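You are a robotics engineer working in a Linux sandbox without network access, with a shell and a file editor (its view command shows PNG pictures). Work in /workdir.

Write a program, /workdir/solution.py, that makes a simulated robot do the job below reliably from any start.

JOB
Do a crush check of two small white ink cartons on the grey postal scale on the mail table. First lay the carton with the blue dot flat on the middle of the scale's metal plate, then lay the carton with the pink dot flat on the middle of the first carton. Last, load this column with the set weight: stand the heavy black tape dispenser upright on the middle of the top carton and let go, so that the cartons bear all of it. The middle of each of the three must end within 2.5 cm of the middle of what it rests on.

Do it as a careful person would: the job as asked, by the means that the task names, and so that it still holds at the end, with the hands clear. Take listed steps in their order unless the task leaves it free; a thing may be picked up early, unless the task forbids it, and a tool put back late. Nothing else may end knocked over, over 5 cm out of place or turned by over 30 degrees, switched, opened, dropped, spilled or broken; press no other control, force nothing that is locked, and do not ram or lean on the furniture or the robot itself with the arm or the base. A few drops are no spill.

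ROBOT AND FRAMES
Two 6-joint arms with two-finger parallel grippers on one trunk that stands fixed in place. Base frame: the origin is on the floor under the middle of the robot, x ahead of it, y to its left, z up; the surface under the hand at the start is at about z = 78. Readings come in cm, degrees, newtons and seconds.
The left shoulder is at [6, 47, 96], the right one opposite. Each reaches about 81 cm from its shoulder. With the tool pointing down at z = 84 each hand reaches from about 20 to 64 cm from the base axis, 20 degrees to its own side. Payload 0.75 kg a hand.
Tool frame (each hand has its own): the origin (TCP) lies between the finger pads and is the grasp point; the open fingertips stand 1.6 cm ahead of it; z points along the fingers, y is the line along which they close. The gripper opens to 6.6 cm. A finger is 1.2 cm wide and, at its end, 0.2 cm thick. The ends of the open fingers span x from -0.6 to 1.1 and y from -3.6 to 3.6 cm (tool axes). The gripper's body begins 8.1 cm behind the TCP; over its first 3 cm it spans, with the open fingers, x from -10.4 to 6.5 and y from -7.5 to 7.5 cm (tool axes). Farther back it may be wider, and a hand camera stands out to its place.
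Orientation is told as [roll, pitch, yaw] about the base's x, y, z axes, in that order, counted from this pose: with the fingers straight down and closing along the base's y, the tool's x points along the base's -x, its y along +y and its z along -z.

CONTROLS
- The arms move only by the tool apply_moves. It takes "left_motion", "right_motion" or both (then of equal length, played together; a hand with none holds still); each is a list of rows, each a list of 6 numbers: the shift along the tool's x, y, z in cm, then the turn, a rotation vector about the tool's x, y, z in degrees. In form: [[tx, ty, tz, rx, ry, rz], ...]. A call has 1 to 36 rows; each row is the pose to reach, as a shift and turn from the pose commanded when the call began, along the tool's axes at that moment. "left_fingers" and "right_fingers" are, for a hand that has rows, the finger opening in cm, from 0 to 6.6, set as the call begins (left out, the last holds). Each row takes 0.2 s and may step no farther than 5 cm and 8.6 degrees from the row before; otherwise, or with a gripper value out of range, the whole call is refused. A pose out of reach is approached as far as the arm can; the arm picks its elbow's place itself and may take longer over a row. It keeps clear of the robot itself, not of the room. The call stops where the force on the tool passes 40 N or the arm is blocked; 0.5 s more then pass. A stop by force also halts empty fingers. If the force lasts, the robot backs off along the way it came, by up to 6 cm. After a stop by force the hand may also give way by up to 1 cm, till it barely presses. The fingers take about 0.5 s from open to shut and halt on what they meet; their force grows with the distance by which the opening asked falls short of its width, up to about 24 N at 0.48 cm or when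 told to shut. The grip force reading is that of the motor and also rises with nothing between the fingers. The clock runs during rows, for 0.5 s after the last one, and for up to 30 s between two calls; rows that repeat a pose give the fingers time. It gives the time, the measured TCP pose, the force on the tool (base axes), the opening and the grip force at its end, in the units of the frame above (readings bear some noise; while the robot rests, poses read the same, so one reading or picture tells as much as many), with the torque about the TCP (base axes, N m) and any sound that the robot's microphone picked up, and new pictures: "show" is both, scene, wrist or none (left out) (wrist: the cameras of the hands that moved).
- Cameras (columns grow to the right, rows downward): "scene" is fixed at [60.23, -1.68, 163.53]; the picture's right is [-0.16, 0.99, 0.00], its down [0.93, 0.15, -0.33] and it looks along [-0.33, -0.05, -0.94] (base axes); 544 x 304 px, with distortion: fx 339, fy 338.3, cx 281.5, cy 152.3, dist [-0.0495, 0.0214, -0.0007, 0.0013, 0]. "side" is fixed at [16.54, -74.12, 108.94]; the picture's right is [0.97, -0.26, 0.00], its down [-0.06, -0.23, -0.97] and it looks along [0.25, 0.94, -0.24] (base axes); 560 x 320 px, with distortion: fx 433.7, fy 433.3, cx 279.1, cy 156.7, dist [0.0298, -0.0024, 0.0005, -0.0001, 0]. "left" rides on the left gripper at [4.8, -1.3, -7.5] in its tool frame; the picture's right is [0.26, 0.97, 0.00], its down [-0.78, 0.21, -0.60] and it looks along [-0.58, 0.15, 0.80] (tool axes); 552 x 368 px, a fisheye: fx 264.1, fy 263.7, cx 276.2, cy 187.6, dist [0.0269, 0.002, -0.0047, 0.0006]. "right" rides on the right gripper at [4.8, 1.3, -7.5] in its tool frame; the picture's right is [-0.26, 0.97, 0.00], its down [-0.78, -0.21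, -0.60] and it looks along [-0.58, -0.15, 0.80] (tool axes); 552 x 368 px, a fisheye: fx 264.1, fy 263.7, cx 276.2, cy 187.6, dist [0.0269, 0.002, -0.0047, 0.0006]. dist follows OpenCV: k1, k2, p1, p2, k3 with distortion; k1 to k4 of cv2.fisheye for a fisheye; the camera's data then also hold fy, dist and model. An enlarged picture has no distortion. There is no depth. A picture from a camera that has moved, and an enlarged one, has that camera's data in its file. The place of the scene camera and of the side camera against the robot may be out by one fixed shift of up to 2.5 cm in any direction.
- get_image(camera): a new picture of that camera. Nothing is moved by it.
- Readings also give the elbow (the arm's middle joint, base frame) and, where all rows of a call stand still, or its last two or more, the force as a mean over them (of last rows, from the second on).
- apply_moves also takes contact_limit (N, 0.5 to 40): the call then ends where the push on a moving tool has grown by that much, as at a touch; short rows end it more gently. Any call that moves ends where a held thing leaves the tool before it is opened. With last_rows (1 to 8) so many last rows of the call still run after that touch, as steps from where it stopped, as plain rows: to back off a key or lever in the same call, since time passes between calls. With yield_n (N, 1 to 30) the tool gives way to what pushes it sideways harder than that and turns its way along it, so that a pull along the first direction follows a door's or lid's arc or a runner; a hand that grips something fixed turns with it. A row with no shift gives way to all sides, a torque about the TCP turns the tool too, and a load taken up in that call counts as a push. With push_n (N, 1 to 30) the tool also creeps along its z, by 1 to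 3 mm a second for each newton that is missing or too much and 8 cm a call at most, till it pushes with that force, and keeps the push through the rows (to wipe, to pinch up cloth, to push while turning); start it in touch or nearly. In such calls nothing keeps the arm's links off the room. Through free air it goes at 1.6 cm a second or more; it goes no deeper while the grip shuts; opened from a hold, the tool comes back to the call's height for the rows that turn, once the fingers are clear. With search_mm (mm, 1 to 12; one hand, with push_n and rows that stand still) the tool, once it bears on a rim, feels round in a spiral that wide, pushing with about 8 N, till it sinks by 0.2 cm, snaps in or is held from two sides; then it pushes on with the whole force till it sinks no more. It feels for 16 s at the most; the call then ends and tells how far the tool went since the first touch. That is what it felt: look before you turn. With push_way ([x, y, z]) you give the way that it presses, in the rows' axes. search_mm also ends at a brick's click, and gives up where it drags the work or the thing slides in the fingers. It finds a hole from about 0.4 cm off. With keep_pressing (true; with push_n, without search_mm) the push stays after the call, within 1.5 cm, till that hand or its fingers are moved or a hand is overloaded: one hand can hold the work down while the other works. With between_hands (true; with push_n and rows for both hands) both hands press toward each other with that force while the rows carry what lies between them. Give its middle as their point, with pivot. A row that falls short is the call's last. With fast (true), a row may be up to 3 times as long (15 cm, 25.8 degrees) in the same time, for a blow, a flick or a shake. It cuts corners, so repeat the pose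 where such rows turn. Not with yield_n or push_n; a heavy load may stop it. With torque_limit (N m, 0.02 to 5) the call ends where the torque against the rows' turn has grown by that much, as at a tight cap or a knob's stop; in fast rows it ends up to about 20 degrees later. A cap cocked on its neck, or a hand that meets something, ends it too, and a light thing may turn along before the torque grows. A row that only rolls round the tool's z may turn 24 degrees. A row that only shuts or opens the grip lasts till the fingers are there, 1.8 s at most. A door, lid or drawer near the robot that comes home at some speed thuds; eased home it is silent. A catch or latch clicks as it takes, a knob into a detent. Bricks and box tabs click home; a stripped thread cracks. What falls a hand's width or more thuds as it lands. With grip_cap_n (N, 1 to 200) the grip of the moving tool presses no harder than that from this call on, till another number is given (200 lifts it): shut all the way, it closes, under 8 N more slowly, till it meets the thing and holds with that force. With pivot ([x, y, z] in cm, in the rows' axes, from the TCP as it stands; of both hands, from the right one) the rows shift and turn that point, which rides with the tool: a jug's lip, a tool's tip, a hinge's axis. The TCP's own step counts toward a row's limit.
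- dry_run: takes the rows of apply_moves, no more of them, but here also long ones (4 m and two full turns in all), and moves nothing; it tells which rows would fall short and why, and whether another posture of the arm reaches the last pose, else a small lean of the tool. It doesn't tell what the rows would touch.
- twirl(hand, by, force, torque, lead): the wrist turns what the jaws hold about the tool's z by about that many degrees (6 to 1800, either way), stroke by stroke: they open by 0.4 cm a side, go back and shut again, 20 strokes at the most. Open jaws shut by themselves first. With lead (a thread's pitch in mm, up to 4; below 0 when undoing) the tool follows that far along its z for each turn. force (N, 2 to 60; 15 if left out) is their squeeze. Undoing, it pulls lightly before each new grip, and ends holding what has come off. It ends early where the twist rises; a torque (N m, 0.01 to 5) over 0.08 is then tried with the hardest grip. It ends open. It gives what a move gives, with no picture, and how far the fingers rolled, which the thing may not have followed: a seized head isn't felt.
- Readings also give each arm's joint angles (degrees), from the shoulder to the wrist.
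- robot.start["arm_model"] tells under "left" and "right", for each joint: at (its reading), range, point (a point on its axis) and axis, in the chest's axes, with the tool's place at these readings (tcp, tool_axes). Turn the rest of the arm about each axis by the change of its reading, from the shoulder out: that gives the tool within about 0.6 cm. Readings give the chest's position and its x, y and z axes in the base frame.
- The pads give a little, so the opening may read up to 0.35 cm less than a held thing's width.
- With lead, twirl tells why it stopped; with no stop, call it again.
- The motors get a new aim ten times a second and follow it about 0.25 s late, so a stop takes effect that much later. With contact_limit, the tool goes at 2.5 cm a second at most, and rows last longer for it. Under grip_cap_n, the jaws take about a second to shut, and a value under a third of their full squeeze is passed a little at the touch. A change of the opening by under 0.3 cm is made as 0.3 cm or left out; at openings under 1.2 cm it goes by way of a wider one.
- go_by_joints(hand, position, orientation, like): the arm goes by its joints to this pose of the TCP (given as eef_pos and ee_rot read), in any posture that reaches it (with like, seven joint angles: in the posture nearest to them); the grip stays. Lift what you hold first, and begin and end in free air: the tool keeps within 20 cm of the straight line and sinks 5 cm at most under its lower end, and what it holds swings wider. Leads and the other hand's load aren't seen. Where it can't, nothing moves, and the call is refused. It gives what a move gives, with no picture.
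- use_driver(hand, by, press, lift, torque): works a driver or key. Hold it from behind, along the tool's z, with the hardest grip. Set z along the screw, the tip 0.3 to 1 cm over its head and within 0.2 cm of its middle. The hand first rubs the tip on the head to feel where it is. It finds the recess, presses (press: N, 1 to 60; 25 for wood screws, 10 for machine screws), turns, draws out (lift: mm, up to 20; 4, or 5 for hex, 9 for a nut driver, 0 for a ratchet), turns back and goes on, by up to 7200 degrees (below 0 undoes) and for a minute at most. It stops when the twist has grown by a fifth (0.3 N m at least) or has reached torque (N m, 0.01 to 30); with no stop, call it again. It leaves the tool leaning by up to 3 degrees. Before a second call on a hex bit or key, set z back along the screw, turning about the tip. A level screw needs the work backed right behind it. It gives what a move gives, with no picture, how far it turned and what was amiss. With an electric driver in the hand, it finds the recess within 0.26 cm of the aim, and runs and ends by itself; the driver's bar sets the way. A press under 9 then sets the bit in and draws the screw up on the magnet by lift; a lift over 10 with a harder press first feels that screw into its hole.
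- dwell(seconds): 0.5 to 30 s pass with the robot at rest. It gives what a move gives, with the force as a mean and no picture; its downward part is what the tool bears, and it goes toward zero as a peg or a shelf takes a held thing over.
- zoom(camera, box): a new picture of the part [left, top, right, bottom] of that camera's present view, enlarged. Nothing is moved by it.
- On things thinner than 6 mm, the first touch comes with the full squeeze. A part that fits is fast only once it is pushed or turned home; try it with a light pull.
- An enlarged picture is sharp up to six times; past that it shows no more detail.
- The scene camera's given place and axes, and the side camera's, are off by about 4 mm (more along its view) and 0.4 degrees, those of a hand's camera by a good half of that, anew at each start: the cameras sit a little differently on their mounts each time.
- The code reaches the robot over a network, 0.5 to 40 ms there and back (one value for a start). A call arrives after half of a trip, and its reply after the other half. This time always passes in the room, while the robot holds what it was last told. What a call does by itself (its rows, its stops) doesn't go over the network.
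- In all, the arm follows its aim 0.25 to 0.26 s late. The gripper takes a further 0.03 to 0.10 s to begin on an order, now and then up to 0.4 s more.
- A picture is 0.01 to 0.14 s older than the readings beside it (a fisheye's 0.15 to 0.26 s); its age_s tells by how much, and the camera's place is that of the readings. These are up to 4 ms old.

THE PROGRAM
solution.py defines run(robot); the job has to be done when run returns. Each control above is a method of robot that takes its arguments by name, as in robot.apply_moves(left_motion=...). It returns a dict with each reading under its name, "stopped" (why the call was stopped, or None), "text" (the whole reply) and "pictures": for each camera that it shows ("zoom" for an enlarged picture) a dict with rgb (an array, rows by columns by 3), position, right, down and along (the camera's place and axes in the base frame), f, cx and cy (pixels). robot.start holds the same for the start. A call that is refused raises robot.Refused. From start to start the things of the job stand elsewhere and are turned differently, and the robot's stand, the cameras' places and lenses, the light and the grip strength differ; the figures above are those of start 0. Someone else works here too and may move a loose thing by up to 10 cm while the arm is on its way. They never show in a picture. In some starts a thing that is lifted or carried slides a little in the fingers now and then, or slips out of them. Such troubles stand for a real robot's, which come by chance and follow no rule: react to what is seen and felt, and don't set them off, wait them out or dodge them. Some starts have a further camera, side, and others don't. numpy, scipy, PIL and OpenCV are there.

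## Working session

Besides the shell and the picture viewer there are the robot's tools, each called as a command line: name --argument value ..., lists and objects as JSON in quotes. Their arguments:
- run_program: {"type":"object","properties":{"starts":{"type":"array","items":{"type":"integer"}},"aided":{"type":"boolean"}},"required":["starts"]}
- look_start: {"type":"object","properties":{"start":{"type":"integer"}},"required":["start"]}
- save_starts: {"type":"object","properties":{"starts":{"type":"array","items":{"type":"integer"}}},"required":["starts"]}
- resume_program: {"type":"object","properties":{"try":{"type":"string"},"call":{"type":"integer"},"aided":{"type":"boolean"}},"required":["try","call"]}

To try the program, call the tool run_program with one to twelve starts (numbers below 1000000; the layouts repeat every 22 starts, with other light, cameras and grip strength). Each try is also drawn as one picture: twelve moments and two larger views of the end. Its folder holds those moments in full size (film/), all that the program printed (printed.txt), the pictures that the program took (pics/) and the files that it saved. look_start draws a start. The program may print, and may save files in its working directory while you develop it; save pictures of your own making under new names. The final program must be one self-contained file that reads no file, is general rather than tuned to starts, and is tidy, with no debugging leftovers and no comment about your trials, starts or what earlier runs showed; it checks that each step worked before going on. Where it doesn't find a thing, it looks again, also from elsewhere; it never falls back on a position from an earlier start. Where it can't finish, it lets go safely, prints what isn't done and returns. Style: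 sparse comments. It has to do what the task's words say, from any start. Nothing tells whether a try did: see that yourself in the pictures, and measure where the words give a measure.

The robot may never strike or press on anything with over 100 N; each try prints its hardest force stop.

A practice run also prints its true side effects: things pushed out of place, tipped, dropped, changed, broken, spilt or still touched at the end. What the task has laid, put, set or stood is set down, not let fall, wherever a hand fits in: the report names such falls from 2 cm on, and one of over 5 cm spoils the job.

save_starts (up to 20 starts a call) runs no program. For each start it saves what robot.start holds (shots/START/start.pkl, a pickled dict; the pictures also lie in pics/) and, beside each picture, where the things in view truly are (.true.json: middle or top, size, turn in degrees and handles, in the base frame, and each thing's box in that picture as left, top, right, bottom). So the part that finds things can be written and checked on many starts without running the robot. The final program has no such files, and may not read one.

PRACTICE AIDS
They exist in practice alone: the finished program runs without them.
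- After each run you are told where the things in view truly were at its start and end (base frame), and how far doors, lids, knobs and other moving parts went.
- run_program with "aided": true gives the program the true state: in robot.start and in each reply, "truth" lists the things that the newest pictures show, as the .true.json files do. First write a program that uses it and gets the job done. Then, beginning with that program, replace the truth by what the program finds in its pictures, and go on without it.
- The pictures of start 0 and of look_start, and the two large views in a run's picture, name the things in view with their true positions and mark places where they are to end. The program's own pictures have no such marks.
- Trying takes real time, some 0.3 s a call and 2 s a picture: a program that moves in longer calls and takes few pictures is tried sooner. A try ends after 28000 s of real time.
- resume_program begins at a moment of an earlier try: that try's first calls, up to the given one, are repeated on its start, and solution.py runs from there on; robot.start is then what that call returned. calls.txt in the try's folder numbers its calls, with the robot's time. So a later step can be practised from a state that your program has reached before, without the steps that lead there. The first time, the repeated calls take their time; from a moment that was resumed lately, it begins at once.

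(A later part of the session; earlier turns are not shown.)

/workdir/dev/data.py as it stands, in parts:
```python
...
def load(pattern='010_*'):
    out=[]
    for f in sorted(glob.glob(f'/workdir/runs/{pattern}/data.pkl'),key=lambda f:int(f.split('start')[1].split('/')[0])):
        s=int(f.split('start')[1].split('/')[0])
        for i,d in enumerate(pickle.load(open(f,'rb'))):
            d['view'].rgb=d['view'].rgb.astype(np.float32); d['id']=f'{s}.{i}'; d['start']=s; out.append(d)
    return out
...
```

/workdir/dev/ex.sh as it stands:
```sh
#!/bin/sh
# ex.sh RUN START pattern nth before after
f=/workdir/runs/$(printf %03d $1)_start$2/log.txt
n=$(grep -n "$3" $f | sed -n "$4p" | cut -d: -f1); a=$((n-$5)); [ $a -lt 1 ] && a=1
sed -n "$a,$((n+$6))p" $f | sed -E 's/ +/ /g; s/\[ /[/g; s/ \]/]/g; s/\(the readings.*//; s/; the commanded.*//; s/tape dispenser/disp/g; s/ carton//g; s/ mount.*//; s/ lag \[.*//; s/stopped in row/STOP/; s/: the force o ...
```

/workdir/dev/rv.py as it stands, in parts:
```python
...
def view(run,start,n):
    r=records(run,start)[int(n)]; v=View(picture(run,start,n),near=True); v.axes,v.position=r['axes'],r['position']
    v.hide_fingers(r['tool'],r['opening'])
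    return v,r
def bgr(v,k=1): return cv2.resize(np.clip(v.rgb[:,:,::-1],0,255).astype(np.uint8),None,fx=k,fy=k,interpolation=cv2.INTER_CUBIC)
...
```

run_program --starts '[5,13,10,11,15,16,17,18,19,20]' --aided true

```text
start 5: the program ran to its end; ended at 272 s after 144 calls; force stops 0; side effects: none; picture: runs/027_start5/film.png
truly, at the start (base frame, cm): cyan ink box middle [36.8, -3.2, 79.2], turned 90.0 degrees; postal scale pan top [51.0, 12.0, 82.4], turned -90.0 degrees; magenta ink box middle [55.4, -4.9, 79.2], turned 90.0 degrees; tape dispenser middle [43.2, -19.1, 81.6], turned -180.0 degrees; postal scale tare button middle [38.8, 17.2, 81.3], slid to -0.0 (shut 0.0, open 0.2); postal scale power button middle [38.8, 19.8, 81.3], slid to -0.0 (shut 0.0, open 0.2); postal scale unit switch middle [38.8, 5.0, 81.5], turned to -7.0 degrees (shut -7.0, open 7.0); scale pan middle [51.0, 12.0, 82.1], slid to 0.05 (shut -0.1, open 0.7); postal scale middle [48.0, 12.0, 79.5], turned -90.0 degrees; disc duplicator copy button middle [64.7, -19.0, 95.5], slid to -0.0 (shut 0.0, open 0.2); disc duplicator check button middle [64.7, -22.3, 95.5], slid to -0.0 (shut 0.0, open 0.2); disc duplicator power switch middle [69.0, -22.0, 98.5], turned to -7.0 degrees (shut -7.0, open 7.0); blunt pencil middle [52.0, -35.2, 78.4], turned -93.0 degrees; blunt pencil middle [55.0, -35.2, 78.4], turned -84.0 degrees; duplicator master tray middle [70.7, -16.0, 87.3], slid to 0.0 (shut 0.0, open 14.5); mail table far left drawer middle [48.3, -7.3, 65.6], slid to 0.0 (shut 0.0, open 35.2)
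truly, at the end (base frame, cm): cyan ink box middle [51.6, 11.7, 83.4], turned 55.0 degrees; postal scale pan top [51.0, 12.0, 82.2], turned -90.0 degrees; magenta ink box middle [51.7, 11.7, 85.8], turned 56.0 degrees; tape dispenser middle [51.8, 11.8, 90.6], turned 145.0 degrees; coaster with transfer middle [40.0, -61.0, 78.2], turned -85.0 degrees; postal scale power button middle [38.8, 19.8, 81.3], slid to -0.0 (shut 0.0, open 0.2); postal scale tare button middle [38.8, 17.2, 81.3], slid to -0.0 (shut 0.0, open 0.2); blunt pencil middle [52.0, -35.2, 78.4], turned -93.0 degrees; coaster heat press power switch middle [55.5, -54.0, 80.1], turned to -7.0 degrees (shut -7.0, open 7.0); coaster with transfer middle [40.0, -72.0, 78.2], turned -80.0 degrees; blunt pencil middle [55.0, -35.2, 78.4], turned -84.0 degrees
truly, parts that move: postal scale tare button slides from 0 (shut) to 2 (open) mm: -0 at the start, -0 to -0 on the way, -0 at the end; postal scale power button slides from 0 (shut) to 2 (open) mm: -0 at the start, -0 to -0 on the way, -0 at the end; postal scale unit switch turns from -7 (shut) to 7 (open) degrees: -7 at the start, -7 to -7 on the way, -7 at the end; scale pan slides from -1 (shut) to 7 (open) mm: 0.5 at the start, 0.5 to 3.9 on the way, 2.2 at the end; disc duplicator copy button slides from 0 (shut) to 2 (open) mm: -0 at the start, -0 to -0 on the way, -0 at the end; disc duplicator check button slides from 0 (shut) to 2 (open) mm: -0 at the start, -0 to -0 on the way, -0 at the end; disc duplicator power switch turns from -7 (shut) to 7 (open) degrees: -7 at the start, -7 to -7 on the way, -7 at the end; duplicator master tray slides from 0 (shut) to 145 (open) mm: 0 at the start, 0 to 0 on the way, 0 at the end
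stack: blue carton, left hand
relay: pink carton, right hand
stack: pink carton, left hand
relay: tape dispenser, right hand
stack: tape dispenser, left hand
done

start 13: the program ran to its end; ended at 260 s after 146 calls; force stops 0; side effects: none; picture: runs/027_start13/film.png
truly, at the start (base frame, cm): cyan ink box middle [37.9, 5.2, 79.2], turned 90.0 degrees; postal scale pan top [51.0, 22.0, 82.4], turned -90.0 degrees; magenta ink box middle [56.5, 6.0, 79.2], turned 90.0 degrees; tape dispenser middle [46.5, -6.7, 81.6], turned -180.0 degrees; postal scale unit switch middle [38.8, 15.0, 81.5], turned to -7.0 degrees (shut -7.0, open 7.0); disc duplicator check button middle [64.7, -12.3, 95.5], slid to -0.0 (shut 0.0, open 0.2); disc duplicator copy button middle [64.7, -9.0, 95.5], slid to -0.0 (shut 0.0, open 0.2); blunt pencil middle [52.0, -25.2, 78.4], turned -93.0 degrees; postal scale tare button middle [38.8, 27.2, 81.3], slid to -0.0 (shut 0.0, open 0.2); blunt pencil middle [55.0, -25.2, 78.4], turned -84.0 degrees; postal scale power button middle [38.8, 29.8, 81.3], slid to -0.0 (shut 0.0, open 0.2); disc duplicator power switch middle [69.0, -12.0, 98.5], turned to -7.0 degrees (shut -7.0, open 7.0); postal scale middle [48.0, 22.0, 79.5], turned -90.0 degrees; scale pan middle [51.0, 22.0, 82.1], slid to 0.05 (shut -0.1, open 0.7); duplicator master tray middle [70.7, -6.0, 87.3], slid to 0.0 (shut 0.0, open 14.5); mail table far left drawer middle [48.3, 2.7, 65.6], slid to 0.0 (shut 0.0, open 35.2)
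truly, at the end (base frame, cm): cyan ink box middle [51.3, 22.0, 83.4], turned 60.0 degrees; postal scale pan top [51.0, 22.0, 82.2], turned -90.0 degrees; magenta ink box middle [51.3, 22.0, 85.8], turned 60.0 degrees; tape dispenser middle [51.3, 22.1, 90.6], turned -30.0 degrees; postal scale power button middle [38.8, 29.8, 81.3], slid to -0.0 (shut 0.0, open 0.2); coaster with transfer middle [40.0, -51.0, 78.2], turned -85.0 degrees; postal scale tare button middle [38.8, 27.2, 81.3], slid to -0.0 (shut 0.0, open 0.2); coaster with transfer middle [40.0, -62.0, 78.2], turned -80.0 degrees; coaster heat press power switch middle [55.5, -44.0, 80.1], turned to -7.0 degrees (shut -7.0, open 7.0); postal scale unit switch middle [38.8, 15.0, 81.5], turned to -7.0 degrees (shut -7.0, open 7.0); postal scale middle [48.0, 22.0, 79.5], turned -90.0 degrees; scale pan middle [51.0, 22.0, 81.9], slid to 0.23 (shut -0.1, open 0.7); blunt pencil middle [52.0, -25.2, 78.4], turned -93.0 degrees; blunt pencil middle [55.0, -25.2, 78.4], turned -84.0 degrees
truly, parts that move: postal scale unit switch turns from -7 (shut) to 7 (open) degrees: -7 at the start, -7 to -7 on the way, -7 at the end; disc duplicator check button slides from 0 (shut) to 2 (open) mm: -0 at the start, -0 to -0 on the way, -0 at the end; disc duplicator copy button slides from 0 (shut) to 2 (open) mm: -0 at the start, -0 to -0 on the way, -0 at the end; postal scale tare button slides from 0 (shut) to 2 (open) mm: -0 at the start, -0 to -0 on the way, -0 at the end; postal scale power button slides from 0 (shut) to 2 (open) mm: -0 at the start, -0 to -0 on the way, -0 at the end; disc duplicator power switch turns from -7 (shut) to 7 (open) degrees: -7 at the start, -7 to -7 on the way, -7 at the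 end; scale pan slides from -1 (shut) to 7 (open) mm: 0.5 at the start, 0.5 to 3.2 on the way, 2.3 at the end; duplicator master tray slides from 0 (shut) to 145 (open) mm: 0 at the start, 0 to 0 on the way, 0 at the end
stack: blue carton, left hand
pull: pink carton, left hand
the pink carton has shifted
stack: pink carton, left hand
relay: tape dispenser, right hand
stack: tape dispenser, left hand
the left arm was stopped
stack: tape dispenser, left hand
done

start 10: the program ran to its end; ended at 236 s after 136 calls; force stops 0; side effects: none; picture: runs/027_start10/film.png
truly, at the start (base frame, cm): cyan ink box middle [39.5, -3.9, 79.2], turned 90.0 degrees; postal scale pan top [51.0, 17.0, 82.4], turned -90.0 degrees; magenta ink box middle [53.6, 2.3, 79.2], turned 90.0 degrees; tape dispenser middle [52.6, -12.3, 81.6], turned -180.0 degrees; postal scale unit switch middle [38.8, 10.0, 81.5], turned to -7.0 degrees (shut -7.0, open 7.0); postal scale tare button middle [38.8, 22.2, 81.3], slid to -0.0 (shut 0.0, open 0.2); postal scale power button middle [38.8, 24.8, 81.3], slid to -0.0 (shut 0.0, open 0.2); scale pan middle [51.0, 17.0, 82.1], slid to 0.05 (shut -0.1, open 0.7); postal scale middle [48.0, 17.0, 79.5], turned -90.0 degrees; disc duplicator copy button middle [64.7, -14.0, 95.5], slid to -0.0 (shut 0.0, open 0.2); disc duplicator check button middle [64.7, -17.3, 95.5], slid to -0.0 (shut 0.0, open 0.2); blunt pencil middle [52.0, -30.2, 78.4], turned -93.0 degrees; blunt pencil middle [55.0, -30.2, 78.4], turned -84.0 degrees; disc duplicator power switch middle [69.0, -17.0, 98.5], turned to -7.0 degrees (shut -7.0, open 7.0); mail table far left drawer middle [48.3, -2.3, 65.6], slid to 0.0 (shut 0.0, open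 35.2); duplicator master tray middle [70.7, -11.0, 87.3], slid to 0.0 (shut 0.0, open 14.5)
truly, at the end (base frame, cm): cyan ink box middle [51.4, 17.3, 83.4], turned 60.0 degrees; postal scale pan top [51.0, 17.0, 82.2], turned -90.0 degrees; magenta ink box middle [51.4, 17.4, 85.8], turned 62.0 degrees; tape dispenser middle [51.4, 17.2, 90.6], turned 151.0 degrees; coaster with transfer middle [40.0, -56.0, 78.2], turned -85.0 degrees; postal scale power button middle [38.8, 24.8, 81.3], slid to -0.0 (shut 0.0, open 0.2); postal scale tare button middle [38.8, 22.2, 81.3], slid to -0.0 (shut 0.0, open 0.2); coaster with transfer middle [40.0, -67.0, 78.2], turned -80.0 degrees; coaster heat press power switch middle [55.5, -49.0, 80.1], turned to -7.0 degrees (shut -7.0, open 7.0); blunt pencil middle [52.0, -30.2, 78.4], turned -93.0 degrees; blunt pencil middle [55.0, -30.2, 78.4], turned -84.0 degrees; postal scale middle [48.0, 17.0, 79.5], turned -90.0 degrees; postal scale unit switch middle [38.8, 10.0, 81.5], turned to -7.0 degrees (shut -7.0, open 7.0); scale pan middle [51.0, 17.0, 81.9], slid to 0.23 (shut -0.1, open 0.7)
truly, parts that move: postal scale unit switch turns from -7 (shut) to 7 (open) degrees: -7 at the start, -7 to -7 on the way, -7 at the end; postal scale tare button slides from 0 (shut) to 2 (open) mm: -0 at the start, -0 to -0 on the way, -0 at the end; postal scale power button slides from 0 (shut) to 2 (open) mm: -0 at the start, -0 to -0 on the way, -0 at the end; scale pan slides from -1 (shut) to 7 (open) mm: 0.5 at the start, 0.5 to 3.1 on the way, 2.3 at the end; disc duplicator copy button slides from 0 (shut) to 2 (open) mm: -0 at the start, -0 to -0 on the way, -0 at the end; disc duplicator check button slides from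 0 (shut) to 2 (open) mm: -0 at the start, -0 to -0 on the way, -0 at the end; disc duplicator power switch turns from -7 (shut) to 7 (open) degrees: -7 at the start, -7 to -7 on the way, -7 at the end; mail table far left drawer slides from 0 (shut) to 352 (open) mm: 0 at the start, 0 to 0 on the way, 0 at the end
stack: blue carton, left hand
pull: pink carton, left hand
stack: pink carton, left hand
relay: tape dispenser, right hand
stack: tape dispenser, left hand
done

start 11: the program ran to its end; ended at 282 s after 153 calls; force stops 0; side effects: none; picture: runs/027_start11/film.png
truly, at the start (base frame, cm): cyan ink box middle [33.6, -14.5, 79.2], turned 90.0 degrees; postal scale pan top [51.0, 17.0, 82.4], turned -90.0 degrees; magenta ink box middle [50.9, 0.9, 79.2], turned 90.0 degrees; tape dispenser middle [39.3, -25.4, 81.6], turned -180.0 degrees; postal scale unit switch middle [38.8, 10.0, 81.5], turned to -7.0 degrees (shut -7.0, open 7.0); postal scale tare button middle [38.8, 22.2, 81.3], slid to -0.0 (shut 0.0, open 0.2); disc duplicator check button middle [64.7, -17.3, 95.5], slid to -0.0 (shut 0.0, open 0.2); disc duplicator copy button middle [64.7, -14.0, 95.5], slid to -0.0 (shut 0.0, open 0.2); postal scale power button middle [38.8, 24.8, 81.3], slid to -0.0 (shut 0.0, open 0.2); blunt pencil middle [52.0, -30.2, 78.4], turned -93.0 degrees; scale pan middle [51.0, 17.0, 82.1], slid to 0.05 (shut -0.1, open 0.7); postal scale middle [48.0, 17.0, 79.5], turned -90.0 degrees; blunt pencil middle [55.0, -30.2, 78.4], turned -84.0 degrees; disc duplicator power switch middle [69.0, -17.0, 98.5], turned to -7.0 degrees (shut -7.0, open 7.0); duplicator master tray middle [70.7, -11.0, 87.3], slid to 0.0 (shut 0.0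, open 14.5); duplicator copy tray middle [70.7, -11.0, 80.5], slid to 0.0 (shut 0.0, open 14.5)
truly, at the end (base frame, cm): cyan ink box middle [51.3, 16.9, 83.4], turned 58.0 degrees; postal scale pan top [51.0, 17.0, 82.2], turned -90.0 degrees; magenta ink box middle [51.1, 16.7, 85.8], turned 58.0 degrees; tape dispenser middle [51.0, 16.7, 90.6], turned 149.0 degrees; coaster with transfer middle [40.0, -56.0, 78.2], turned -85.0 degrees; postal scale power button middle [38.8, 24.8, 81.3], slid to -0.0 (shut 0.0, open 0.2); postal scale tare button middle [38.8, 22.2, 81.3], slid to -0.0 (shut 0.0, open 0.2); coaster with transfer middle [40.0, -67.0, 78.2], turned -80.0 degrees; coaster heat press power switch middle [55.5, -49.0, 80.1], turned to -7.0 degrees (shut -7.0, open 7.0); blunt pencil middle [52.0, -30.2, 78.4], turned -93.0 degrees; blunt pencil middle [55.0, -30.2, 78.4], turned -84.0 degrees; postal scale middle [48.0, 17.0, 79.5], turned -90.0 degrees; postal scale unit switch middle [38.8, 10.0, 81.5], turned to -7.0 degrees (shut -7.0, open 7.0); scale pan middle [51.0, 17.0, 81.9], slid to 0.23 (shut -0.1, open 0.7)
truly, parts that move: postal scale unit switch turns from -7 (shut) to 7 (open) degrees: -7 at the start, -7 to -7 on the way, -7 at the end; postal scale tare button slides from 0 (shut) to 2 (open) mm: -0 at the start, -0 to -0 on the way, -0 at the end; disc duplicator check button slides from 0 (shut) to 2 (open) mm: -0 at the start, -0 to -0 on the way, -0 at the end; disc duplicator copy button slides from 0 (shut) to 2 (open) mm: -0 at the start, -0 to -0 on the way, -0 at the end; postal scale power button slides from 0 (shut) to 2 (open) mm: -0 at the start, -0 to -0 on the way, -0 at the end; scale pan slides from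 -1 (shut) to 7 (open) mm: 0.5 at the start, 0.5 to 3.4 on the way, 2.3 at the end; disc duplicator power switch turns from -7 (shut) to 7 (open) degrees: -7 at the start, -7 to -7 on the way, -7 at the end; duplicator master tray slides from 0 (shut) to 145 (open) mm: 0 at the start, 0 to 0 on the way, 0 at the end
relay: blue carton, right hand
stack: blue carton, left hand
pull: pink carton, left hand
stack: pink carton, left hand
relay: tape dispenser, right hand
stack: tape dispenser, left hand
done

start 15: the program ran to its end; ended at 328 s after 186 calls; force stops 0; side effects: none; picture: runs/027_start15/film.png
truly, at the start (base frame, cm): cyan ink box middle [33.9, -16.1, 79.2], turned 90.0 degrees; postal scale pan top [51.0, 12.0, 82.4], turned -90.0 degrees; magenta ink box middle [50.5, -9.3, 79.2], turned 90.0 degrees; tape dispenser middle [41.6, -23.8, 81.6], turned -180.0 degrees; postal scale unit switch middle [38.8, 5.0, 81.5], turned to -7.0 degrees (shut -7.0, open 7.0); postal scale tare button middle [38.8, 17.2, 81.3], slid to -0.0 (shut 0.0, open 0.2); postal scale power button middle [38.8, 19.8, 81.3], slid to -0.0 (shut 0.0, open 0.2); scale pan middle [51.0, 12.0, 82.1], slid to 0.05 (shut -0.1, open 0.7); postal scale middle [48.0, 12.0, 79.5], turned -90.0 degrees; disc duplicator check button middle [64.7, -22.3, 95.5], slid to -0.0 (shut 0.0, open 0.2); disc duplicator copy button middle [64.7, -19.0, 95.5], slid to -0.0 (shut 0.0, open 0.2); disc duplicator power switch middle [69.0, -22.0, 98.5], turned to -7.0 degrees (shut -7.0, open 7.0); blunt pencil middle [52.0, -35.2, 78.4], turned -93.0 degrees; blunt pencil middle [55.0, -35.2, 78.4], turned -84.0 degrees; duplicator master tray middle [70.7, -16.0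, 87.3], slid to 0.0 (shut 0.0, open 14.5); label printer print button middle [71.6, 13.0, 86.8], slid to -0.0 (shut 0.0, open 0.2)
truly, at the end (base frame, cm): cyan ink box middle [50.8, 11.4, 83.4], turned 55.0 degrees; postal scale pan top [51.0, 12.0, 82.2], turned -90.0 degrees; magenta ink box middle [50.8, 11.2, 85.8], turned 55.0 degrees; tape dispenser middle [50.4, 10.9, 90.6], turned 143.0 degrees; coaster with transfer middle [40.0, -61.0, 78.2], turned -85.0 degrees; postal scale power button middle [38.8, 19.8, 81.3], slid to -0.0 (shut 0.0, open 0.2); postal scale tare button middle [38.8, 17.2, 81.3], slid to -0.0 (shut 0.0, open 0.2); blunt pencil middle [52.0, -35.2, 78.4], turned -93.0 degrees; coaster heat press power switch middle [55.5, -54.0, 80.1], turned to -7.0 degrees (shut -7.0, open 7.0); coaster with transfer middle [40.0, -72.0, 78.2], turned -80.0 degrees; blunt pencil middle [55.0, -35.2, 78.4], turned -84.0 degrees
truly, parts that move: postal scale unit switch turns from -7 (shut) to 7 (open) degrees: -7 at the start, -7 to -7 on the way, -7 at the end; postal scale tare button slides from 0 (shut) to 2 (open) mm: -0 at the start, -0 to -0 on the way, -0 at the end; postal scale power button slides from 0 (shut) to 2 (open) mm: -0 at the start, -0 to -0 on the way, -0 at the end; scale pan slides from -1 (shut) to 7 (open) mm: 0.5 at the start, 0.5 to 4 on the way, 2.3 at the end; disc duplicator check button slides from 0 (shut) to 2 (open) mm: -0 at the start, -0 to -0 on the way, -0 at the end; disc duplicator copy button slides from 0 (shut) to 2 (open) mm: -0 at the start, -0 to -0 on the way, -0 at the end; disc duplicator power switch turns from -7 (shut) to 7 (open) degrees: -7 at the start, -7 to -7 on the way, -7 at the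 end; duplicator master tray slides from 0 (shut) to 145 (open) mm: 0 at the start, 0 to 0 on the way, 0 at the end
relay: blue carton, right hand
the right arm was stopped
relay: blue carton, right hand
stack: blue carton, left hand
relay: pink carton, right hand
stack: pink carton, left hand
relay: tape dispenser, right hand
stack: tape dispenser, left hand
done

start 16: the program ran to its end; ended at 342 s after 189 calls; force stops 0; side effects: none; picture: runs/027_start16/film.png
truly, at the start (base frame, cm): cyan ink box middle [34.9, -13.5, 79.2], turned 90.0 degrees; postal scale pan top [51.0, 12.0, 82.4], turned -90.0 degrees; magenta ink box middle [56.9, -19.3, 79.2], turned 90.0 degrees; tape dispenser middle [41.1, -33.2, 81.6], turned -180.0 degrees; postal scale unit switch middle [38.8, 5.0, 81.5], turned to -7.0 degrees (shut -7.0, open 7.0); postal scale tare button middle [38.8, 17.2, 81.3], slid to -0.0 (shut 0.0, open 0.2); postal scale power button middle [38.8, 19.8, 81.3], slid to -0.0 (shut 0.0, open 0.2); scale pan middle [51.0, 12.0, 82.1], slid to 0.05 (shut -0.1, open 0.7); postal scale middle [48.0, 12.0, 79.5], turned -90.0 degrees; blunt pencil middle [52.0, -35.2, 78.4], turned -93.0 degrees; disc duplicator check button middle [64.7, -22.3, 95.5], slid to -0.0 (shut 0.0, open 0.2); disc duplicator copy button middle [64.7, -19.0, 95.5], slid to -0.0 (shut 0.0, open 0.2); blunt pencil middle [55.0, -35.2, 78.4], turned -84.0 degrees; disc duplicator power switch middle [69.0, -22.0, 98.5], turned to -7.0 degrees (shut -7.0, open 7.0); coaster heat press power switch middle [55.5, -54.0, 80.1], turned to -7.0 degrees (shut -7.0, open 7.0); mail table far left drawer middle [48.3, -7.3, 65.6], slid to 0.0 (shut 0.0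, open 35.2)
truly, at the end (base frame, cm): cyan ink box middle [51.3, 12.4, 83.4], turned 52.0 degrees; postal scale pan top [51.0, 12.0, 82.2], turned -90.0 degrees; magenta ink box middle [51.3, 12.3, 85.8], turned 53.0 degrees; tape dispenser middle [51.5, 12.4, 90.6], turned 143.0 degrees; coaster with transfer middle [40.0, -61.0, 78.2], turned -85.0 degrees; postal scale power button middle [38.8, 19.8, 81.3], slid to -0.0 (shut 0.0, open 0.2); postal scale tare button middle [38.8, 17.2, 81.3], slid to -0.0 (shut 0.0, open 0.2); blunt pencil middle [52.0, -35.2, 78.4], turned -93.0 degrees; coaster heat press power switch middle [55.5, -54.0, 80.1], turned to -7.0 degrees (shut -7.0, open 7.0); coaster with transfer middle [40.0, -72.0, 78.2], turned -80.0 degrees; blunt pencil middle [55.0, -35.2, 78.4], turned -84.0 degrees
truly, parts that move: postal scale unit switch turns from -7 (shut) to 7 (open) degrees: -7 at the start, -7 to -7 on the way, -7 at the end; postal scale tare button slides from 0 (shut) to 2 (open) mm: -0 at the start, -0 to -0 on the way, -0 at the end; postal scale power button slides from 0 (shut) to 2 (open) mm: -0 at the start, -0 to -0 on the way, -0 at the end; scale pan slides from -1 (shut) to 7 (open) mm: 0.5 at the start, 0.5 to 2.4 on the way, 2.2 at the end; disc duplicator check button slides from 0 (shut) to 2 (open) mm: -0 at the start, -0 to -0 on the way, -0 at the end; disc duplicator copy button slides from 0 (shut) to 2 (open) mm: -0 at the start, -0 to -0 on the way, -0 at the end; disc duplicator power switch turns from -7 (shut) to 7 (open) degrees: -7 at the start, -7 to -7 on the way, -7 at the end; coaster heat press power switch turns from -7 (shut) to 7 (open) degrees: -7 at the start, -7 to -7 on the way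, -7 at the end
relay: blue carton, right hand
stack: blue carton, left hand
the blue carton has shifted
pull: blue carton, left hand
stack: blue carton, left hand
relay: pink carton, right hand
stack: pink carton, left hand
relay: tape dispenser, right hand
stack: tape dispenser, left hand
done

start 17: the program ran to its end; ended at 308 s after 172 calls; force stops 1, the hardest at 40 N; side effects: copier lower was changed; picture: runs/027_start17/film.png
truly, at the start (base frame, cm): cyan ink box middle [43.8, -8.9, 79.2], turned 90.0 degrees; postal scale pan top [51.0, 12.0, 82.4], turned -90.0 degrees; magenta ink box middle [58.3, -17.4, 79.2], turned 90.0 degrees; tape dispenser middle [36.9, -30.4, 81.6], turned -180.0 degrees; postal scale unit switch middle [38.8, 5.0, 81.5], turned to -7.0 degrees (shut -7.0, open 7.0); postal scale tare button middle [38.8, 17.2, 81.3], slid to -0.0 (shut 0.0, open 0.2); postal scale power button middle [38.8, 19.8, 81.3], slid to -0.0 (shut 0.0, open 0.2); postal scale middle [48.0, 12.0, 79.5], turned -90.0 degrees; scale pan middle [51.0, 12.0, 82.1], slid to 0.05 (shut -0.1, open 0.7); disc duplicator check button middle [64.7, -22.3, 95.5], slid to -0.0 (shut 0.0, open 0.2); disc duplicator copy button middle [64.7, -19.0, 95.5], slid to -0.0 (shut 0.0, open 0.2); blunt pencil middle [52.0, -35.2, 78.4], turned -93.0 degrees; disc duplicator power switch middle [69.0, -22.0, 98.5], turned to -7.0 degrees (shut -7.0, open 7.0); blunt pencil middle [55.0, -35.2, 78.4], turned -84.0 degrees; mail table far left drawer middle [48.3, -7.3, 65.6], slid to 0.0 (shut 0.0, open 35.2); label printer print button middle [71.6, 13.0, 86.8], slid to -0.0 (shut 0.0, open 0.2)
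truly, at the end (base frame, cm): cyan ink box middle [51.1, 11.2, 83.4], turned 53.0 degrees; postal scale pan top [51.0, 12.0, 82.2], turned -90.0 degrees; magenta ink box middle [51.1, 11.1, 85.8], turned 53.0 degrees; tape dispenser middle [50.7, 10.7, 90.6], turned 142.0 degrees; coaster with transfer middle [40.0, -61.0, 78.2], turned -85.0 degrees; postal scale power button middle [38.8, 19.8, 81.3], slid to -0.0 (shut 0.0, open 0.2); blunt pencil middle [52.0, -35.2, 78.4], turned -93.0 degrees; postal scale tare button middle [38.8, 17.2, 81.3], slid to -0.0 (shut 0.0, open 0.2); coaster heat press power switch middle [55.5, -54.0, 80.1], turned to -7.0 degrees (shut -7.0, open 7.0); coaster with transfer middle [40.0, -72.0, 78.2], turned -80.0 degrees; blunt pencil middle [55.0, -35.2, 78.4], turned -84.0 degrees
truly, parts that move: postal scale unit switch turns from -7 (shut) to 7 (open) degrees: -7 at the start, -7 to -7 on the way, -7 at the end; postal scale tare button slides from 0 (shut) to 2 (open) mm: -0 at the start, -0 to -0 on the way, -0 at the end; postal scale power button slides from 0 (shut) to 2 (open) mm: -0 at the start, -0 to -0 on the way, -0 at the end; scale pan slides from -1 (shut) to 7 (open) mm: 0.5 at the start, 0.5 to 3.4 on the way, 2.3 at the end; disc duplicator check button slides from 0 (shut) to 2 (open) mm: -0 at the start, -0 to -0 on the way, -0 at the end; disc duplicator copy button slides from 0 (shut) to 2 (open) mm: -0 at the start, -0 to -0 on the way, -0 at the end; disc duplicator power switch turns from -7 (shut) to 7 (open) degrees: -7 at the start, -7 to -7 on the way, -7 at the end; mail table far left drawer slides from 0 (shut) to 352 (open) mm: 0 at the start, 0 to 0 on the way, 0 at the end
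relay: blue carton, right hand
stack: blue carton, left hand
relay: pink carton, right hand
the right arm was stopped
stack: pink carton, left hand
relay: tape dispenser, right hand
stack: tape dispenser, left hand
done

start 18: the program ran to its end; ended at 271 s after 150 calls; force stops 0; side effects: none; picture: runs/027_start18/film.png
truly, at the start (base frame, cm): cyan ink box middle [36.7, -2.7, 79.2], turned 90.0 degrees; postal scale pan top [51.0, 17.0, 82.4], turned -90.0 degrees; magenta ink box middle [57.3, -14.7, 79.2], turned 90.0 degrees; tape dispenser middle [35.8, -18.4, 81.6], turned -180.0 degrees; postal scale unit switch middle [38.8, 10.0, 81.5], turned to -7.0 degrees (shut -7.0, open 7.0); postal scale tare button middle [38.8, 22.2, 81.3], slid to -0.0 (shut 0.0, open 0.2); postal scale power button middle [38.8, 24.8, 81.3], slid to -0.0 (shut 0.0, open 0.2); scale pan middle [51.0, 17.0, 82.1], slid to 0.05 (shut -0.1, open 0.7); postal scale middle [48.0, 17.0, 79.5], turned -90.0 degrees; blunt pencil middle [52.0, -30.2, 78.4], turned -93.0 degrees; disc duplicator check button middle [64.7, -17.3, 95.5], slid to -0.0 (shut 0.0, open 0.2); disc duplicator copy button middle [64.7, -14.0, 95.5], slid to -0.0 (shut 0.0, open 0.2); blunt pencil middle [55.0, -30.2, 78.4], turned -84.0 degrees; disc duplicator power switch middle [69.0, -17.0, 98.5], turned to -7.0 degrees (shut -7.0, open 7.0); duplicator master tray middle [70.7, -11.0, 87.3], slid to 0.0 (shut 0.0, open 14.5); coaster heat press power switch middle [55.5, -49.0, 80.1], turned to -7.0 degrees (shut -7.0, open 7.0)
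truly, at the end (base frame, cm): cyan ink box middle [50.6, 16.9, 83.4], turned 59.0 degrees; postal scale pan top [51.0, 17.0, 82.2], turned -90.0 degrees; magenta ink box middle [50.7, 17.0, 85.8], turned 60.0 degrees; tape dispenser middle [50.8, 17.0, 90.6], turned 149.0 degrees; coaster with transfer middle [40.0, -56.0, 78.2], turned -85.0 degrees; postal scale power button middle [38.8, 24.8, 81.3], slid to -0.0 (shut 0.0, open 0.2); postal scale tare button middle [38.8, 22.2, 81.3], slid to -0.0 (shut 0.0, open 0.2); coaster with transfer middle [40.0, -67.0, 78.2], turned -80.0 degrees; coaster heat press power switch middle [55.5, -49.0, 80.1], turned to -7.0 degrees (shut -7.0, open 7.0); blunt pencil middle [52.0, -30.2, 78.4], turned -93.0 degrees; blunt pencil middle [55.0, -30.2, 78.4], turned -84.0 degrees; postal scale middle [48.0, 17.0, 79.5], turned -90.0 degrees; postal scale unit switch middle [38.8, 10.0, 81.5], turned to -7.0 degrees (shut -7.0, open 7.0); scale pan middle [51.0, 17.0, 81.9], slid to 0.22 (shut -0.1, open 0.7)
truly, parts that move: postal scale unit switch turns from -7 (shut) to 7 (open) degrees: -7 at the start, -7 to -7 on the way, -7 at the end; postal scale tare button slides from 0 (shut) to 2 (open) mm: -0 at the start, -0 to -0 on the way, -0 at the end; postal scale power button slides from 0 (shut) to 2 (open) mm: -0 at the start, -0 to -0 on the way, -0 at the end; scale pan slides from -1 (shut) to 7 (open) mm: 0.5 at the start, 0.5 to 3.5 on the way, 2.2 at the end; disc duplicator check button slides from 0 (shut) to 2 (open) mm: -0 at the start, -0 to -0 on the way, -0 at the end; disc duplicator copy button slides from 0 (shut) to 2 (open) mm: -0 at the start, -0 to -0 on the way, -0 at the end; disc duplicator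 power switch turns from -7 (shut) to 7 (open) degrees: -7 at the start, -7 to -7 on the way, -7 at the end; duplicator master tray slides from 0 (shut) to 145 (open) mm: 0 at the start, 0 to 0 on the way, 0 at the end
stack: blue carton, left hand
the blue carton has shifted
stack: blue carton, left hand
relay: pink carton, right hand
stack: pink carton, left hand
relay: tape dispenser, right hand
stack: tape dispenser, left hand
done

start 19: the program ran to its end; ended at 369 s after 200 calls; force stops 0; side effects: none; picture: runs/027_start19/film.png
truly, at the start (base frame, cm): cyan ink box middle [32.8, -13.1, 79.2], turned 90.0 degrees; postal scale pan top [51.0, 12.0, 82.4], turned -90.0 degrees; magenta ink box middle [55.5, -6.2, 79.2], turned 90.0 degrees; tape dispenser middle [39.5, -32.5, 81.6], turned -180.0 degrees; postal scale unit switch middle [38.8, 5.0, 81.5], turned to -7.0 degrees (shut -7.0, open 7.0); postal scale tare button middle [38.8, 17.2, 81.3], slid to -0.0 (shut 0.0, open 0.2); postal scale power button middle [38.8, 19.8, 81.3], slid to -0.0 (shut 0.0, open 0.2); postal scale middle [48.0, 12.0, 79.5], turned -90.0 degrees; scale pan middle [51.0, 12.0, 82.1], slid to 0.05 (shut -0.1, open 0.7); disc duplicator check button middle [64.7, -22.3, 95.5], slid to -0.0 (shut 0.0, open 0.2); disc duplicator copy button middle [64.7, -19.0, 95.5], slid to -0.0 (shut 0.0, open 0.2); mail table far left drawer middle [48.3, -7.2, 65.6], slid to 0.0 (shut 0.0, open 35.2); disc duplicator power switch middle [69.0, -22.0, 98.5], turned to -7.0 degrees (shut -7.0, open 7.0); blunt pencil middle [52.0, -35.2, 78.4], turned -93.0 degrees; blunt pencil middle [55.0, -35.2, 78.4], turned -84.0 degrees; label printer print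 button middle [71.6, 13.0, 86.8], slid to -0.0 (shut 0.0, open 0.2)
truly, at the end (base frame, cm): cyan ink box middle [51.1, 11.8, 83.4], turned 53.0 degrees; postal scale pan top [51.0, 12.0, 82.2], turned -90.0 degrees; magenta ink box middle [51.0, 11.8, 85.8], turned 55.0 degrees; tape dispenser middle [50.8, 11.7, 90.6], turned 146.0 degrees; coaster with transfer middle [40.0, -61.0, 78.2], turned -85.0 degrees; postal scale power button middle [38.8, 19.8, 81.3], slid to -0.0 (shut 0.0, open 0.2); blunt pencil middle [52.0, -35.2, 78.4], turned -93.0 degrees; postal scale tare button middle [38.8, 17.2, 81.3], slid to -0.0 (shut 0.0, open 0.2); coaster heat press power switch middle [55.5, -54.0, 80.1], turned to -7.0 degrees (shut -7.0, open 7.0); coaster with transfer middle [40.0, -72.0, 78.2], turned -80.0 degrees; blunt pencil middle [55.0, -35.2, 78.4], turned -84.0 degrees
truly, parts that move: postal scale unit switch turns from -7 (shut) to 7 (open) degrees: -7 at the start, -7 to -7 on the way, -7 at the end; postal scale tare button slides from 0 (shut) to 2 (open) mm: -0 at the start, -0 to -0 on the way, -0 at the end; postal scale power button slides from 0 (shut) to 2 (open) mm: -0 at the start, -0 to -0 on the way, -0 at the end; scale pan slides from -1 (shut) to 7 (open) mm: 0.5 at the start, 0.5 to 3 on the way, 2.3 at the end; disc duplicator check button slides from 0 (shut) to 2 (open) mm: -0 at the start, -0 to -0 on the way, -0 at the end; disc duplicator copy button slides from 0 (shut) to 2 (open) mm: -0 at the start, -0 to -0 on the way, -0 at the end; mail table far left drawer slides from 0 (shut) to 352 (open) mm: 0 at the start, 0 to 0 on the way, 0 at the end; disc duplicator power switch turns from -7 (shut) to 7 (open) degrees: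 -7 at the start, -7 to -7 on the way, -7 at the end
relay: blue carton, right hand
stack: blue carton, left hand
the blue carton has shifted
the blue carton is not where it was
relay: blue carton, right hand
stack: blue carton, left hand
relay: pink carton, right hand
stack: pink carton, left hand
relay: tape dispenser, right hand
stack: tape dispenser, left hand
done

start 20: the program ran to its end; ended at 291 s after 161 calls; force stops 0; side effects: none; picture: runs/027_start20/film.png
truly, at the start (base frame, cm): cyan ink box middle [32.9, -7.8, 79.2], turned 90.0 degrees; postal scale pan top [51.0, 12.0, 82.4], turned -90.0 degrees; magenta ink box middle [47.8, -4.5, 79.2], turned 90.0 degrees; tape dispenser middle [37.9, -20.6, 81.6], turned -180.0 degrees; postal scale tare button middle [38.8, 17.2, 81.3], slid to -0.0 (shut 0.0, open 0.2); postal scale power button middle [38.8, 19.8, 81.3], slid to -0.0 (shut 0.0, open 0.2); postal scale unit switch middle [38.8, 5.0, 81.5], turned to -7.0 degrees (shut -7.0, open 7.0); disc duplicator copy button middle [64.7, -19.0, 95.5], slid to -0.0 (shut 0.0, open 0.2); disc duplicator check button middle [64.7, -22.3, 95.5], slid to -0.0 (shut 0.0, open 0.2); scale pan middle [51.0, 12.0, 82.1], slid to 0.05 (shut -0.1, open 0.7); postal scale middle [48.0, 12.0, 79.5], turned -90.0 degrees; blunt pencil middle [52.0, -35.2, 78.4], turned -93.0 degrees; blunt pencil middle [55.0, -35.2, 78.4], turned -84.0 degrees; disc duplicator power switch middle [69.0, -22.0, 98.5], turned to -7.0 degrees (shut -7.0, open 7.0); duplicator master tray middle [70.7, -16.0, 87.3], slid to 0.0 (shut 0.0, open 14.5); mail table far left drawer middle [48.3, -7.3, 65.6], slid to 0.0 (shut 0.0, open 35.2)
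truly, at the end (base frame, cm): cyan ink box middle [51.0, 11.3, 83.4], turned 48.0 degrees; postal scale pan top [51.0, 12.0, 82.2], turned -90.0 degrees; magenta ink box middle [50.9, 11.3, 85.8], turned 47.0 degrees; tape dispenser middle [51.1, 11.5, 90.6], turned 136.0 degrees; coaster with transfer middle [40.0, -61.0, 78.2], turned -85.0 degrees; postal scale power button middle [38.8, 19.8, 81.3], slid to -0.0 (shut 0.0, open 0.2); postal scale tare button middle [38.8, 17.2, 81.3], slid to -0.0 (shut 0.0, open 0.2); blunt pencil middle [52.0, -35.2, 78.4], turned -93.0 degrees; coaster heat press power switch middle [55.5, -54.0, 80.1], turned to -7.0 degrees (shut -7.0, open 7.0); coaster with transfer middle [40.0, -72.0, 78.2], turned -80.0 degrees; blunt pencil middle [55.0, -35.2, 78.4], turned -84.0 degrees
truly, parts that move: postal scale tare button slides from 0 (shut) to 2 (open) mm: -0 at the start, -0 to -0 on the way, -0 at the end; postal scale power button slides from 0 (shut) to 2 (open) mm: -0 at the start, -0 to -0 on the way, -0 at the end; postal scale unit switch turns from -7 (shut) to 7 (open) degrees: -7 at the start, -7 to -7 on the way, -7 at the end; disc duplicator copy button slides from 0 (shut) to 2 (open) mm: -0 at the start, -0 to -0 on the way, -0 at the end; disc duplicator check button slides from 0 (shut) to 2 (open) mm: -0 at the start, -0 to -0 on the way, -0 at the end; scale pan slides from -1 (shut) to 7 (open) mm: 0.5 at the start, 0.5 to 4 on the way, 2.3 at the end; disc duplicator power switch turns from -7 (shut) to 7 (open) degrees: -7 at the start, -7 to -7 on the way, -7 at the end; duplicator master tray slides from 0 (shut) to 145 (open) mm: 0 at the start, 0 to 0 on the way, 0 at the end
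stack: blue carton, left hand
pull: pink carton, right hand
stack: pink carton, left hand
relay: tape dispenser, right hand
stack: tape dispenser, left hand
the tape dispenser has slid in the fingers
stack: tape dispenser, left hand
done
```

```bash
cd /workdir/dev; ./ex.sh 27 17 "was stopped" 1 36 8; grep -m1 "stopped in" ../runs/027_start17/log.txt | cut -c1-400
```

```text
 fit scale: (51.2,12.6,77.9 y0 t0.1) m0.00 r0.98 s0.35 TRUE(51.0,12.0,78.0 y0 t0)@60
 fit scale: (51.2,12.6,77.9 y0 t0.2) m0.00 r0.98 s0.35 TRUE(51.0,12.0,78.0 y0 t0)@60
APPROACH
plan relay pink right x-1.0 z0.6 p35 h0 c2.8 from (58.7,-17.6,78.1 y0 t0.0) to (35.3,-5.4,78.0 y-15 t0.0)
 #61 113.8s l 17r [25.06 44.96 104.71] F[12.4 -0.9 4.8] o6.61 d35 
 #62 118.9s r 23r [49.78 -17.58 88.2] F[2.3 1.3 5.7] o6.61 d45 
 #63 get_image 'right'}
 search pink z78.0: (58.6,-17.7,77.9 y-1 t1.0) m1.00 r1.00 s1.00 TRUE(58.3,-17.4,78.0 y0 t0)@63
 error right [3.21 0.41 -3.19] -> (58.5,-17.5,77.8 y0 t0.0)
 fit scale: (51.0,11.9,77.8 y-0 t0.2) m0.00 r0.89 s0.17 TRUE(51.0,12.0,78.0 y0 t0)@63
 fit scale: (51.0,11.9,77.7 y-0 t0.2) m0.00 r0.83 s0.17 TRUE(51.0,12.0,78.0 y0 t0)@63
 fit scale: (51.0,12.0,77.8 y-0 t0.2) m0.00 r0.89 s0.17 TRUE(51.0,12.0,78.0 y0 t0)@63
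plan relay pink right x-1.0 z0.6 p35 h0 c2.8 from (58.5,-17.5,77.8 y0 t0.0) to (35.3,-5.4,78.0 y-15 t0.0)
PRINT relay: pink, right hand
TAKE
LINE_UP
 #64 123.8s r 16r [57.03 -17.61 82.81] F[4. 3.7 5.6] o6.61 d49 
 #65 zoom 'right'
 best pink: (58.5,-17.4,77.9 y-0 t0.4) m1.00 r1.00 t1.0 s1.00 TRUE(58.3,-17.4,78.0 y0 t0)@65
 error right [3.41 0.13 -2.76] -> (58.5,-17.4,77.9 y0 t0.0)
 #66 125.1s r 3r [56.81 -17.75 82.32] F[-14.5 -13.4 3.8] o6.61 d50 
 #67 126.2s r 3r [56.84 -17.47 82.46] F[-6.8 -6.5 -0.2] o6.61 d50 
 #68 127.7s r 5r [56.93 -17.31 80.83] F[-0.8 0.1 5.5] o6.61 d50 
 #69 129.1s r 4r [56.93 -17.23 80.07] F[2.5 2.5 5.] o6.61 d50 
 fingers 0
 #70 130.8s r 5r [56.98 -17.23 80.05] F[-2.4 -2.7 4.9] o5.78 d50 
LIFT
 #71 132.3s r 5r [56.97 -17.24 80.33] F[-3.2 -3.4 -9.3] o5.78 d50 
 #72 133.9s r 5r [56.94 -17.22 80.81] F[8.4 7.4 -14.7] o5.78 d50 
 #73 135.2s r 4r [57.03 -17.17 80.93] F[20.6 17.6 -17.7] o5.78 d50 
 #74 136.6s r 4r [57.05 -17.18 80.99] F[16.2 13.1 -20.6] o5.78 d50 
 #75 get_image 'right'}
 best pink: (58.8,-17.2,78.8 y0 t2.7) m1.00 r1.00 t1.0 s0.81 TRUE(58.4,-17.2,78.9 y0 t3)@75
 load True moved [-0.07 0. 0.11] [0. 2.35 0.]
SET_DOWN
 #76 138.6s r 8r [55.04 -17.46 80.92] F[-16. -11.2 0.9] o5.78 d48 STOP 8 (right hand) F
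PRINT the right arm was stopped
RECOVER
 #77 140.0s r 4r [55.08 -17.52 81.17] F[16.5 14.4 -17.7] o5.78 d48 
 #78 140.8s r 0r [54.85 -17.69 81.04] F[2.3 1. 0.] o5.78 d48 
SET_DOWN
 #79 142.1s r 4r [54.64 -17.81 81.82] F[14.7 13.5 -8.5] o5.78 d47 
 #80 146.1s r 17r [33.6 -4.93 82.24] F[-4.5 -17.5 3.1] o5.78 d48 
 #81 get_image 'right'}
 best pink: (35.5,-5.5,80.0 y-16 t3.5) m1.00 r0.92 t1.0 s0.82 TRUE(34.8,-5.2,79.9 y-15 t4)@81
  #76 138.6s r 8r [ 55.04 -17.46  80.92] F[-16.  -11.2   0.9] o5.78 d48 stopped in row 8 (right hand): the force on the tool passed its limit at 40 N (the readings are from after the stop); the commanded pose is now the measured one
```

View /workdir/runs/027_start17/film.png

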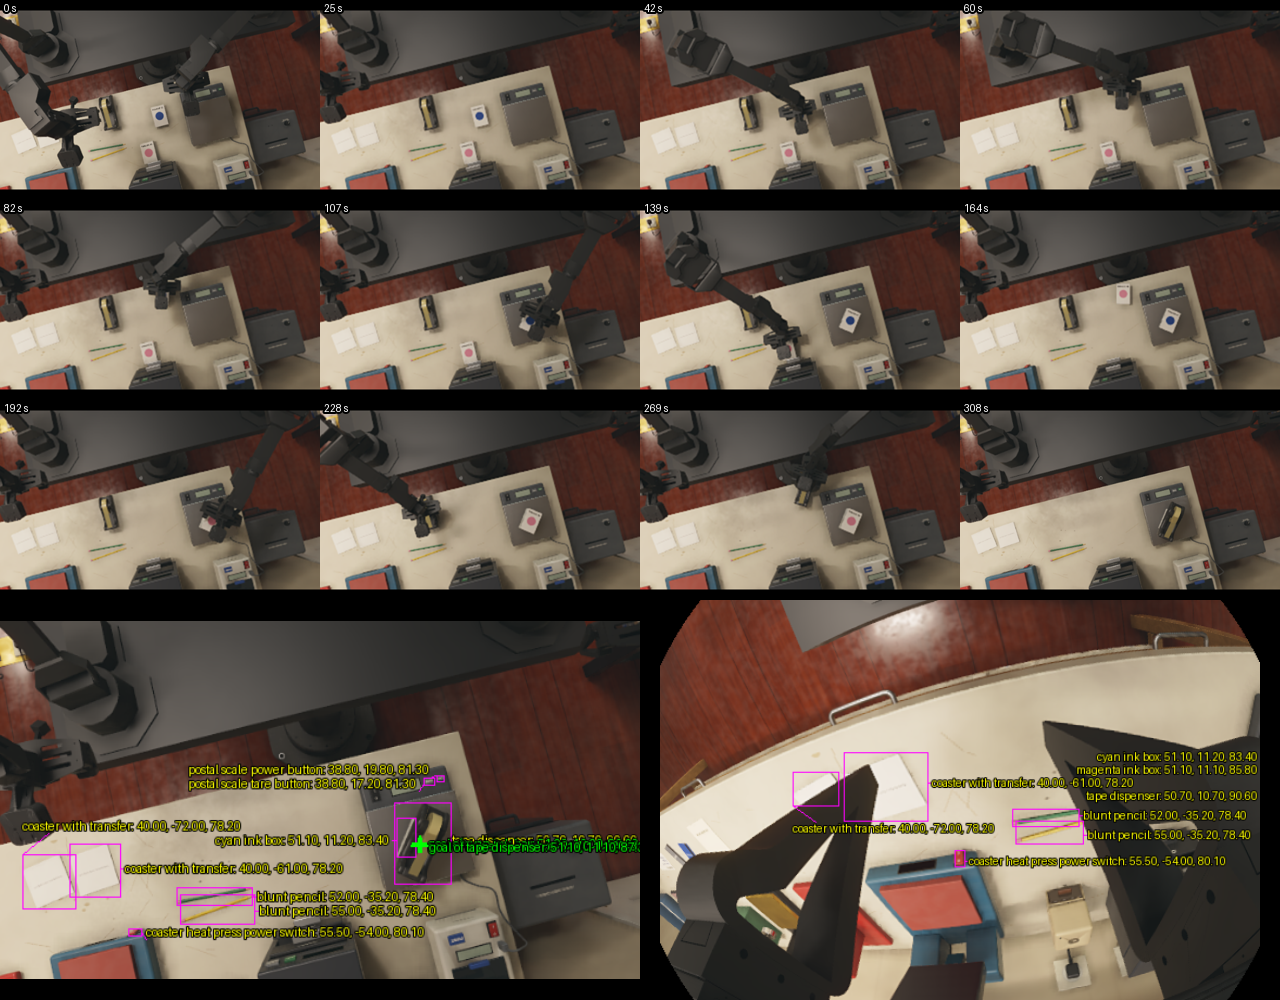

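```bash
cd /workdir/dev; cat > /tmp/v1.py <<'E'
import sys; sys.path.insert(0,'/workdir/dev')
from rv import *
ims=[]
for n in (63,75):
    v,r=view(27,17,n); im=bgr(v,2); im=(255*(im/255.)**.6).astype(np.uint8)
    ims.append(im[250:,250:850])
cv2.imwrite('/tmp/a.png',np.hstack(ims))
E
python3 /tmp/v1.py; ls ../runs/027_start17/film; grep -h "touch" ../runs/027_start17/log.txt | cut -c1-170; python3 - <<'E'
import json,glob
for s in (17,11):
  for f in glob.glob(f'/workdir/shots/{s}/pics/*.true.json'):
    for t in json.load(open(f))['things']:
        if 'tray' in t['name'] or t['name']=='disc duplicator': print(s,f.split('_')[-1],{k:v for k,v in t.items() if k not in('box',)})
E
```

```text
00_0s.png
01_25s.png
02_42s.png
03_60s.png
04_82s.png
05_107s.png
06_139s.png
07_164s.png
08_192s.png
09_228s.png
10_269s.png
11_308s.png
    touch True -0.03 miss [-0.12  0.14  0.07] lag [[-0.1, -2.4, -0.7, -0.1, 0.0, -0.3], [0.2, -0.3, -0.1, 0.0, 0.4, 0.0]]
    touch True 0.08 miss [-0.32  0.07  0.03] lag [[-0.1, -2.8, -0.5, -0.2, -0.4, -0.1], [0.1, -0.5, 0.2, -0.1, 0.1, -0.0]]
    touch True 0.08 miss [-0.14  0.32  0.  ] lag [[-0.1, -2.9, -0.6, -0.5, -0.5, -0.0], [0.1, -0.5, 0.5, -0.2, 0.3, 0.3]]
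    touch True -0.39 miss [-0.07  0.03  0.44] lag [[-0.1, -3.4, -0.9, -0.5, -0.1, 0.2], [0.2, -1.0, 0.4, -0.3, 0.8, 0.3]]
    touch True 0.03 miss [ 0.03  0.2  -0.04] lag [[-0.1, -3.0, -0.8, -0.4, -0.3, -0.4], [0.2, -1.0, 0.2, 0.1, 0.3, 0.3]]
    touch True -0.27 miss [-0.03 -0.04  0.35] lag [[-0.2, -4.5, -1.0, -0.8, -0.5, -0.2], [0.2, -1.5, 0.1, 0.1, 0.1, 0.4]]
11 side.true.json {'name': 'duplicator master tray', 'centre': [70.7, -11.0, 87.3], 'handles': [[63.1, -11.0, 88.2]], 'moves': 'slides', 'axis': [-1.0, 0.0, 0.0], 'now': 0.0, 'shut_open': [0.0, 14.5]}
11 side.true.json {'name': 'duplicator copy tray', 'centre': [70.7, -11.0, 80.5], 'handles': [[63.1, -11.0, 81.4]], 'moves': 'slides', 'axis': [-1.0, 0.0, 0.0], 'now': 0.0, 'shut_open': [0.0, 14.5]}
11 scene.true.json {'name': 'duplicator master tray', 'centre': [70.7, -11.0, 87.3], 'handles': [[63.1, -11.0, 88.2]], 'moves': 'slides', 'axis': [-1.0, 0.0, 0.0], 'now': 0.0, 'shut_open': [0.0, 14.5]}
11 scene.true.json {'name': 'duplicator copy tray', 'centre': [70.7, -11.0, 80.5], 'handles': [[63.1, -11.0, 81.4]], 'moves': 'slides', 'axis': [-1.0, 0.0, 0.0], 'now': 0.0, 'shut_open': [0.0, 14.5]}
11 right.true.json {'name': 'duplicator master tray', 'centre': [70.7, -11.0, 87.3], 'handles': [[63.1, -11.0, 88.2]], 'moves': 'slides', 'axis': [-1.0, 0.0, 0.0], 'now': 0.0, 'shut_open': [0.0, 14.5]}
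11 right.true.json {'name': 'duplicator copy tray', 'centre': [70.7, -11.0, 80.5], 'handles': [[63.1, -11.0, 81.4]], 'moves': 'slides', 'axis': [-1.0, 0.0, 0.0], 'now': 0.0, 'shut_open': [0.0, 14.5]}
11 left.true.json {'name': 'duplicator master tray', 'centre': [70.7, -11.0, 87.3], 'handles': [[63.1, -11.0, 88.2]], 'moves': 'slides', 'axis': [-1.0, 0.0, 0.0], 'now': 0.0, 'shut_open': [0.0, 14.5]}
11 left.true.json {'name': 'duplicator copy tray', 'centre': [70.7, -11.0, 80.5], 'handles': [[63.1, -11.0, 81.4]], 'moves': 'slides', 'axis': [-1.0, 0.0, 0.0], 'now': 0.0, 'shut_open': [0.0, 14.5]}
```

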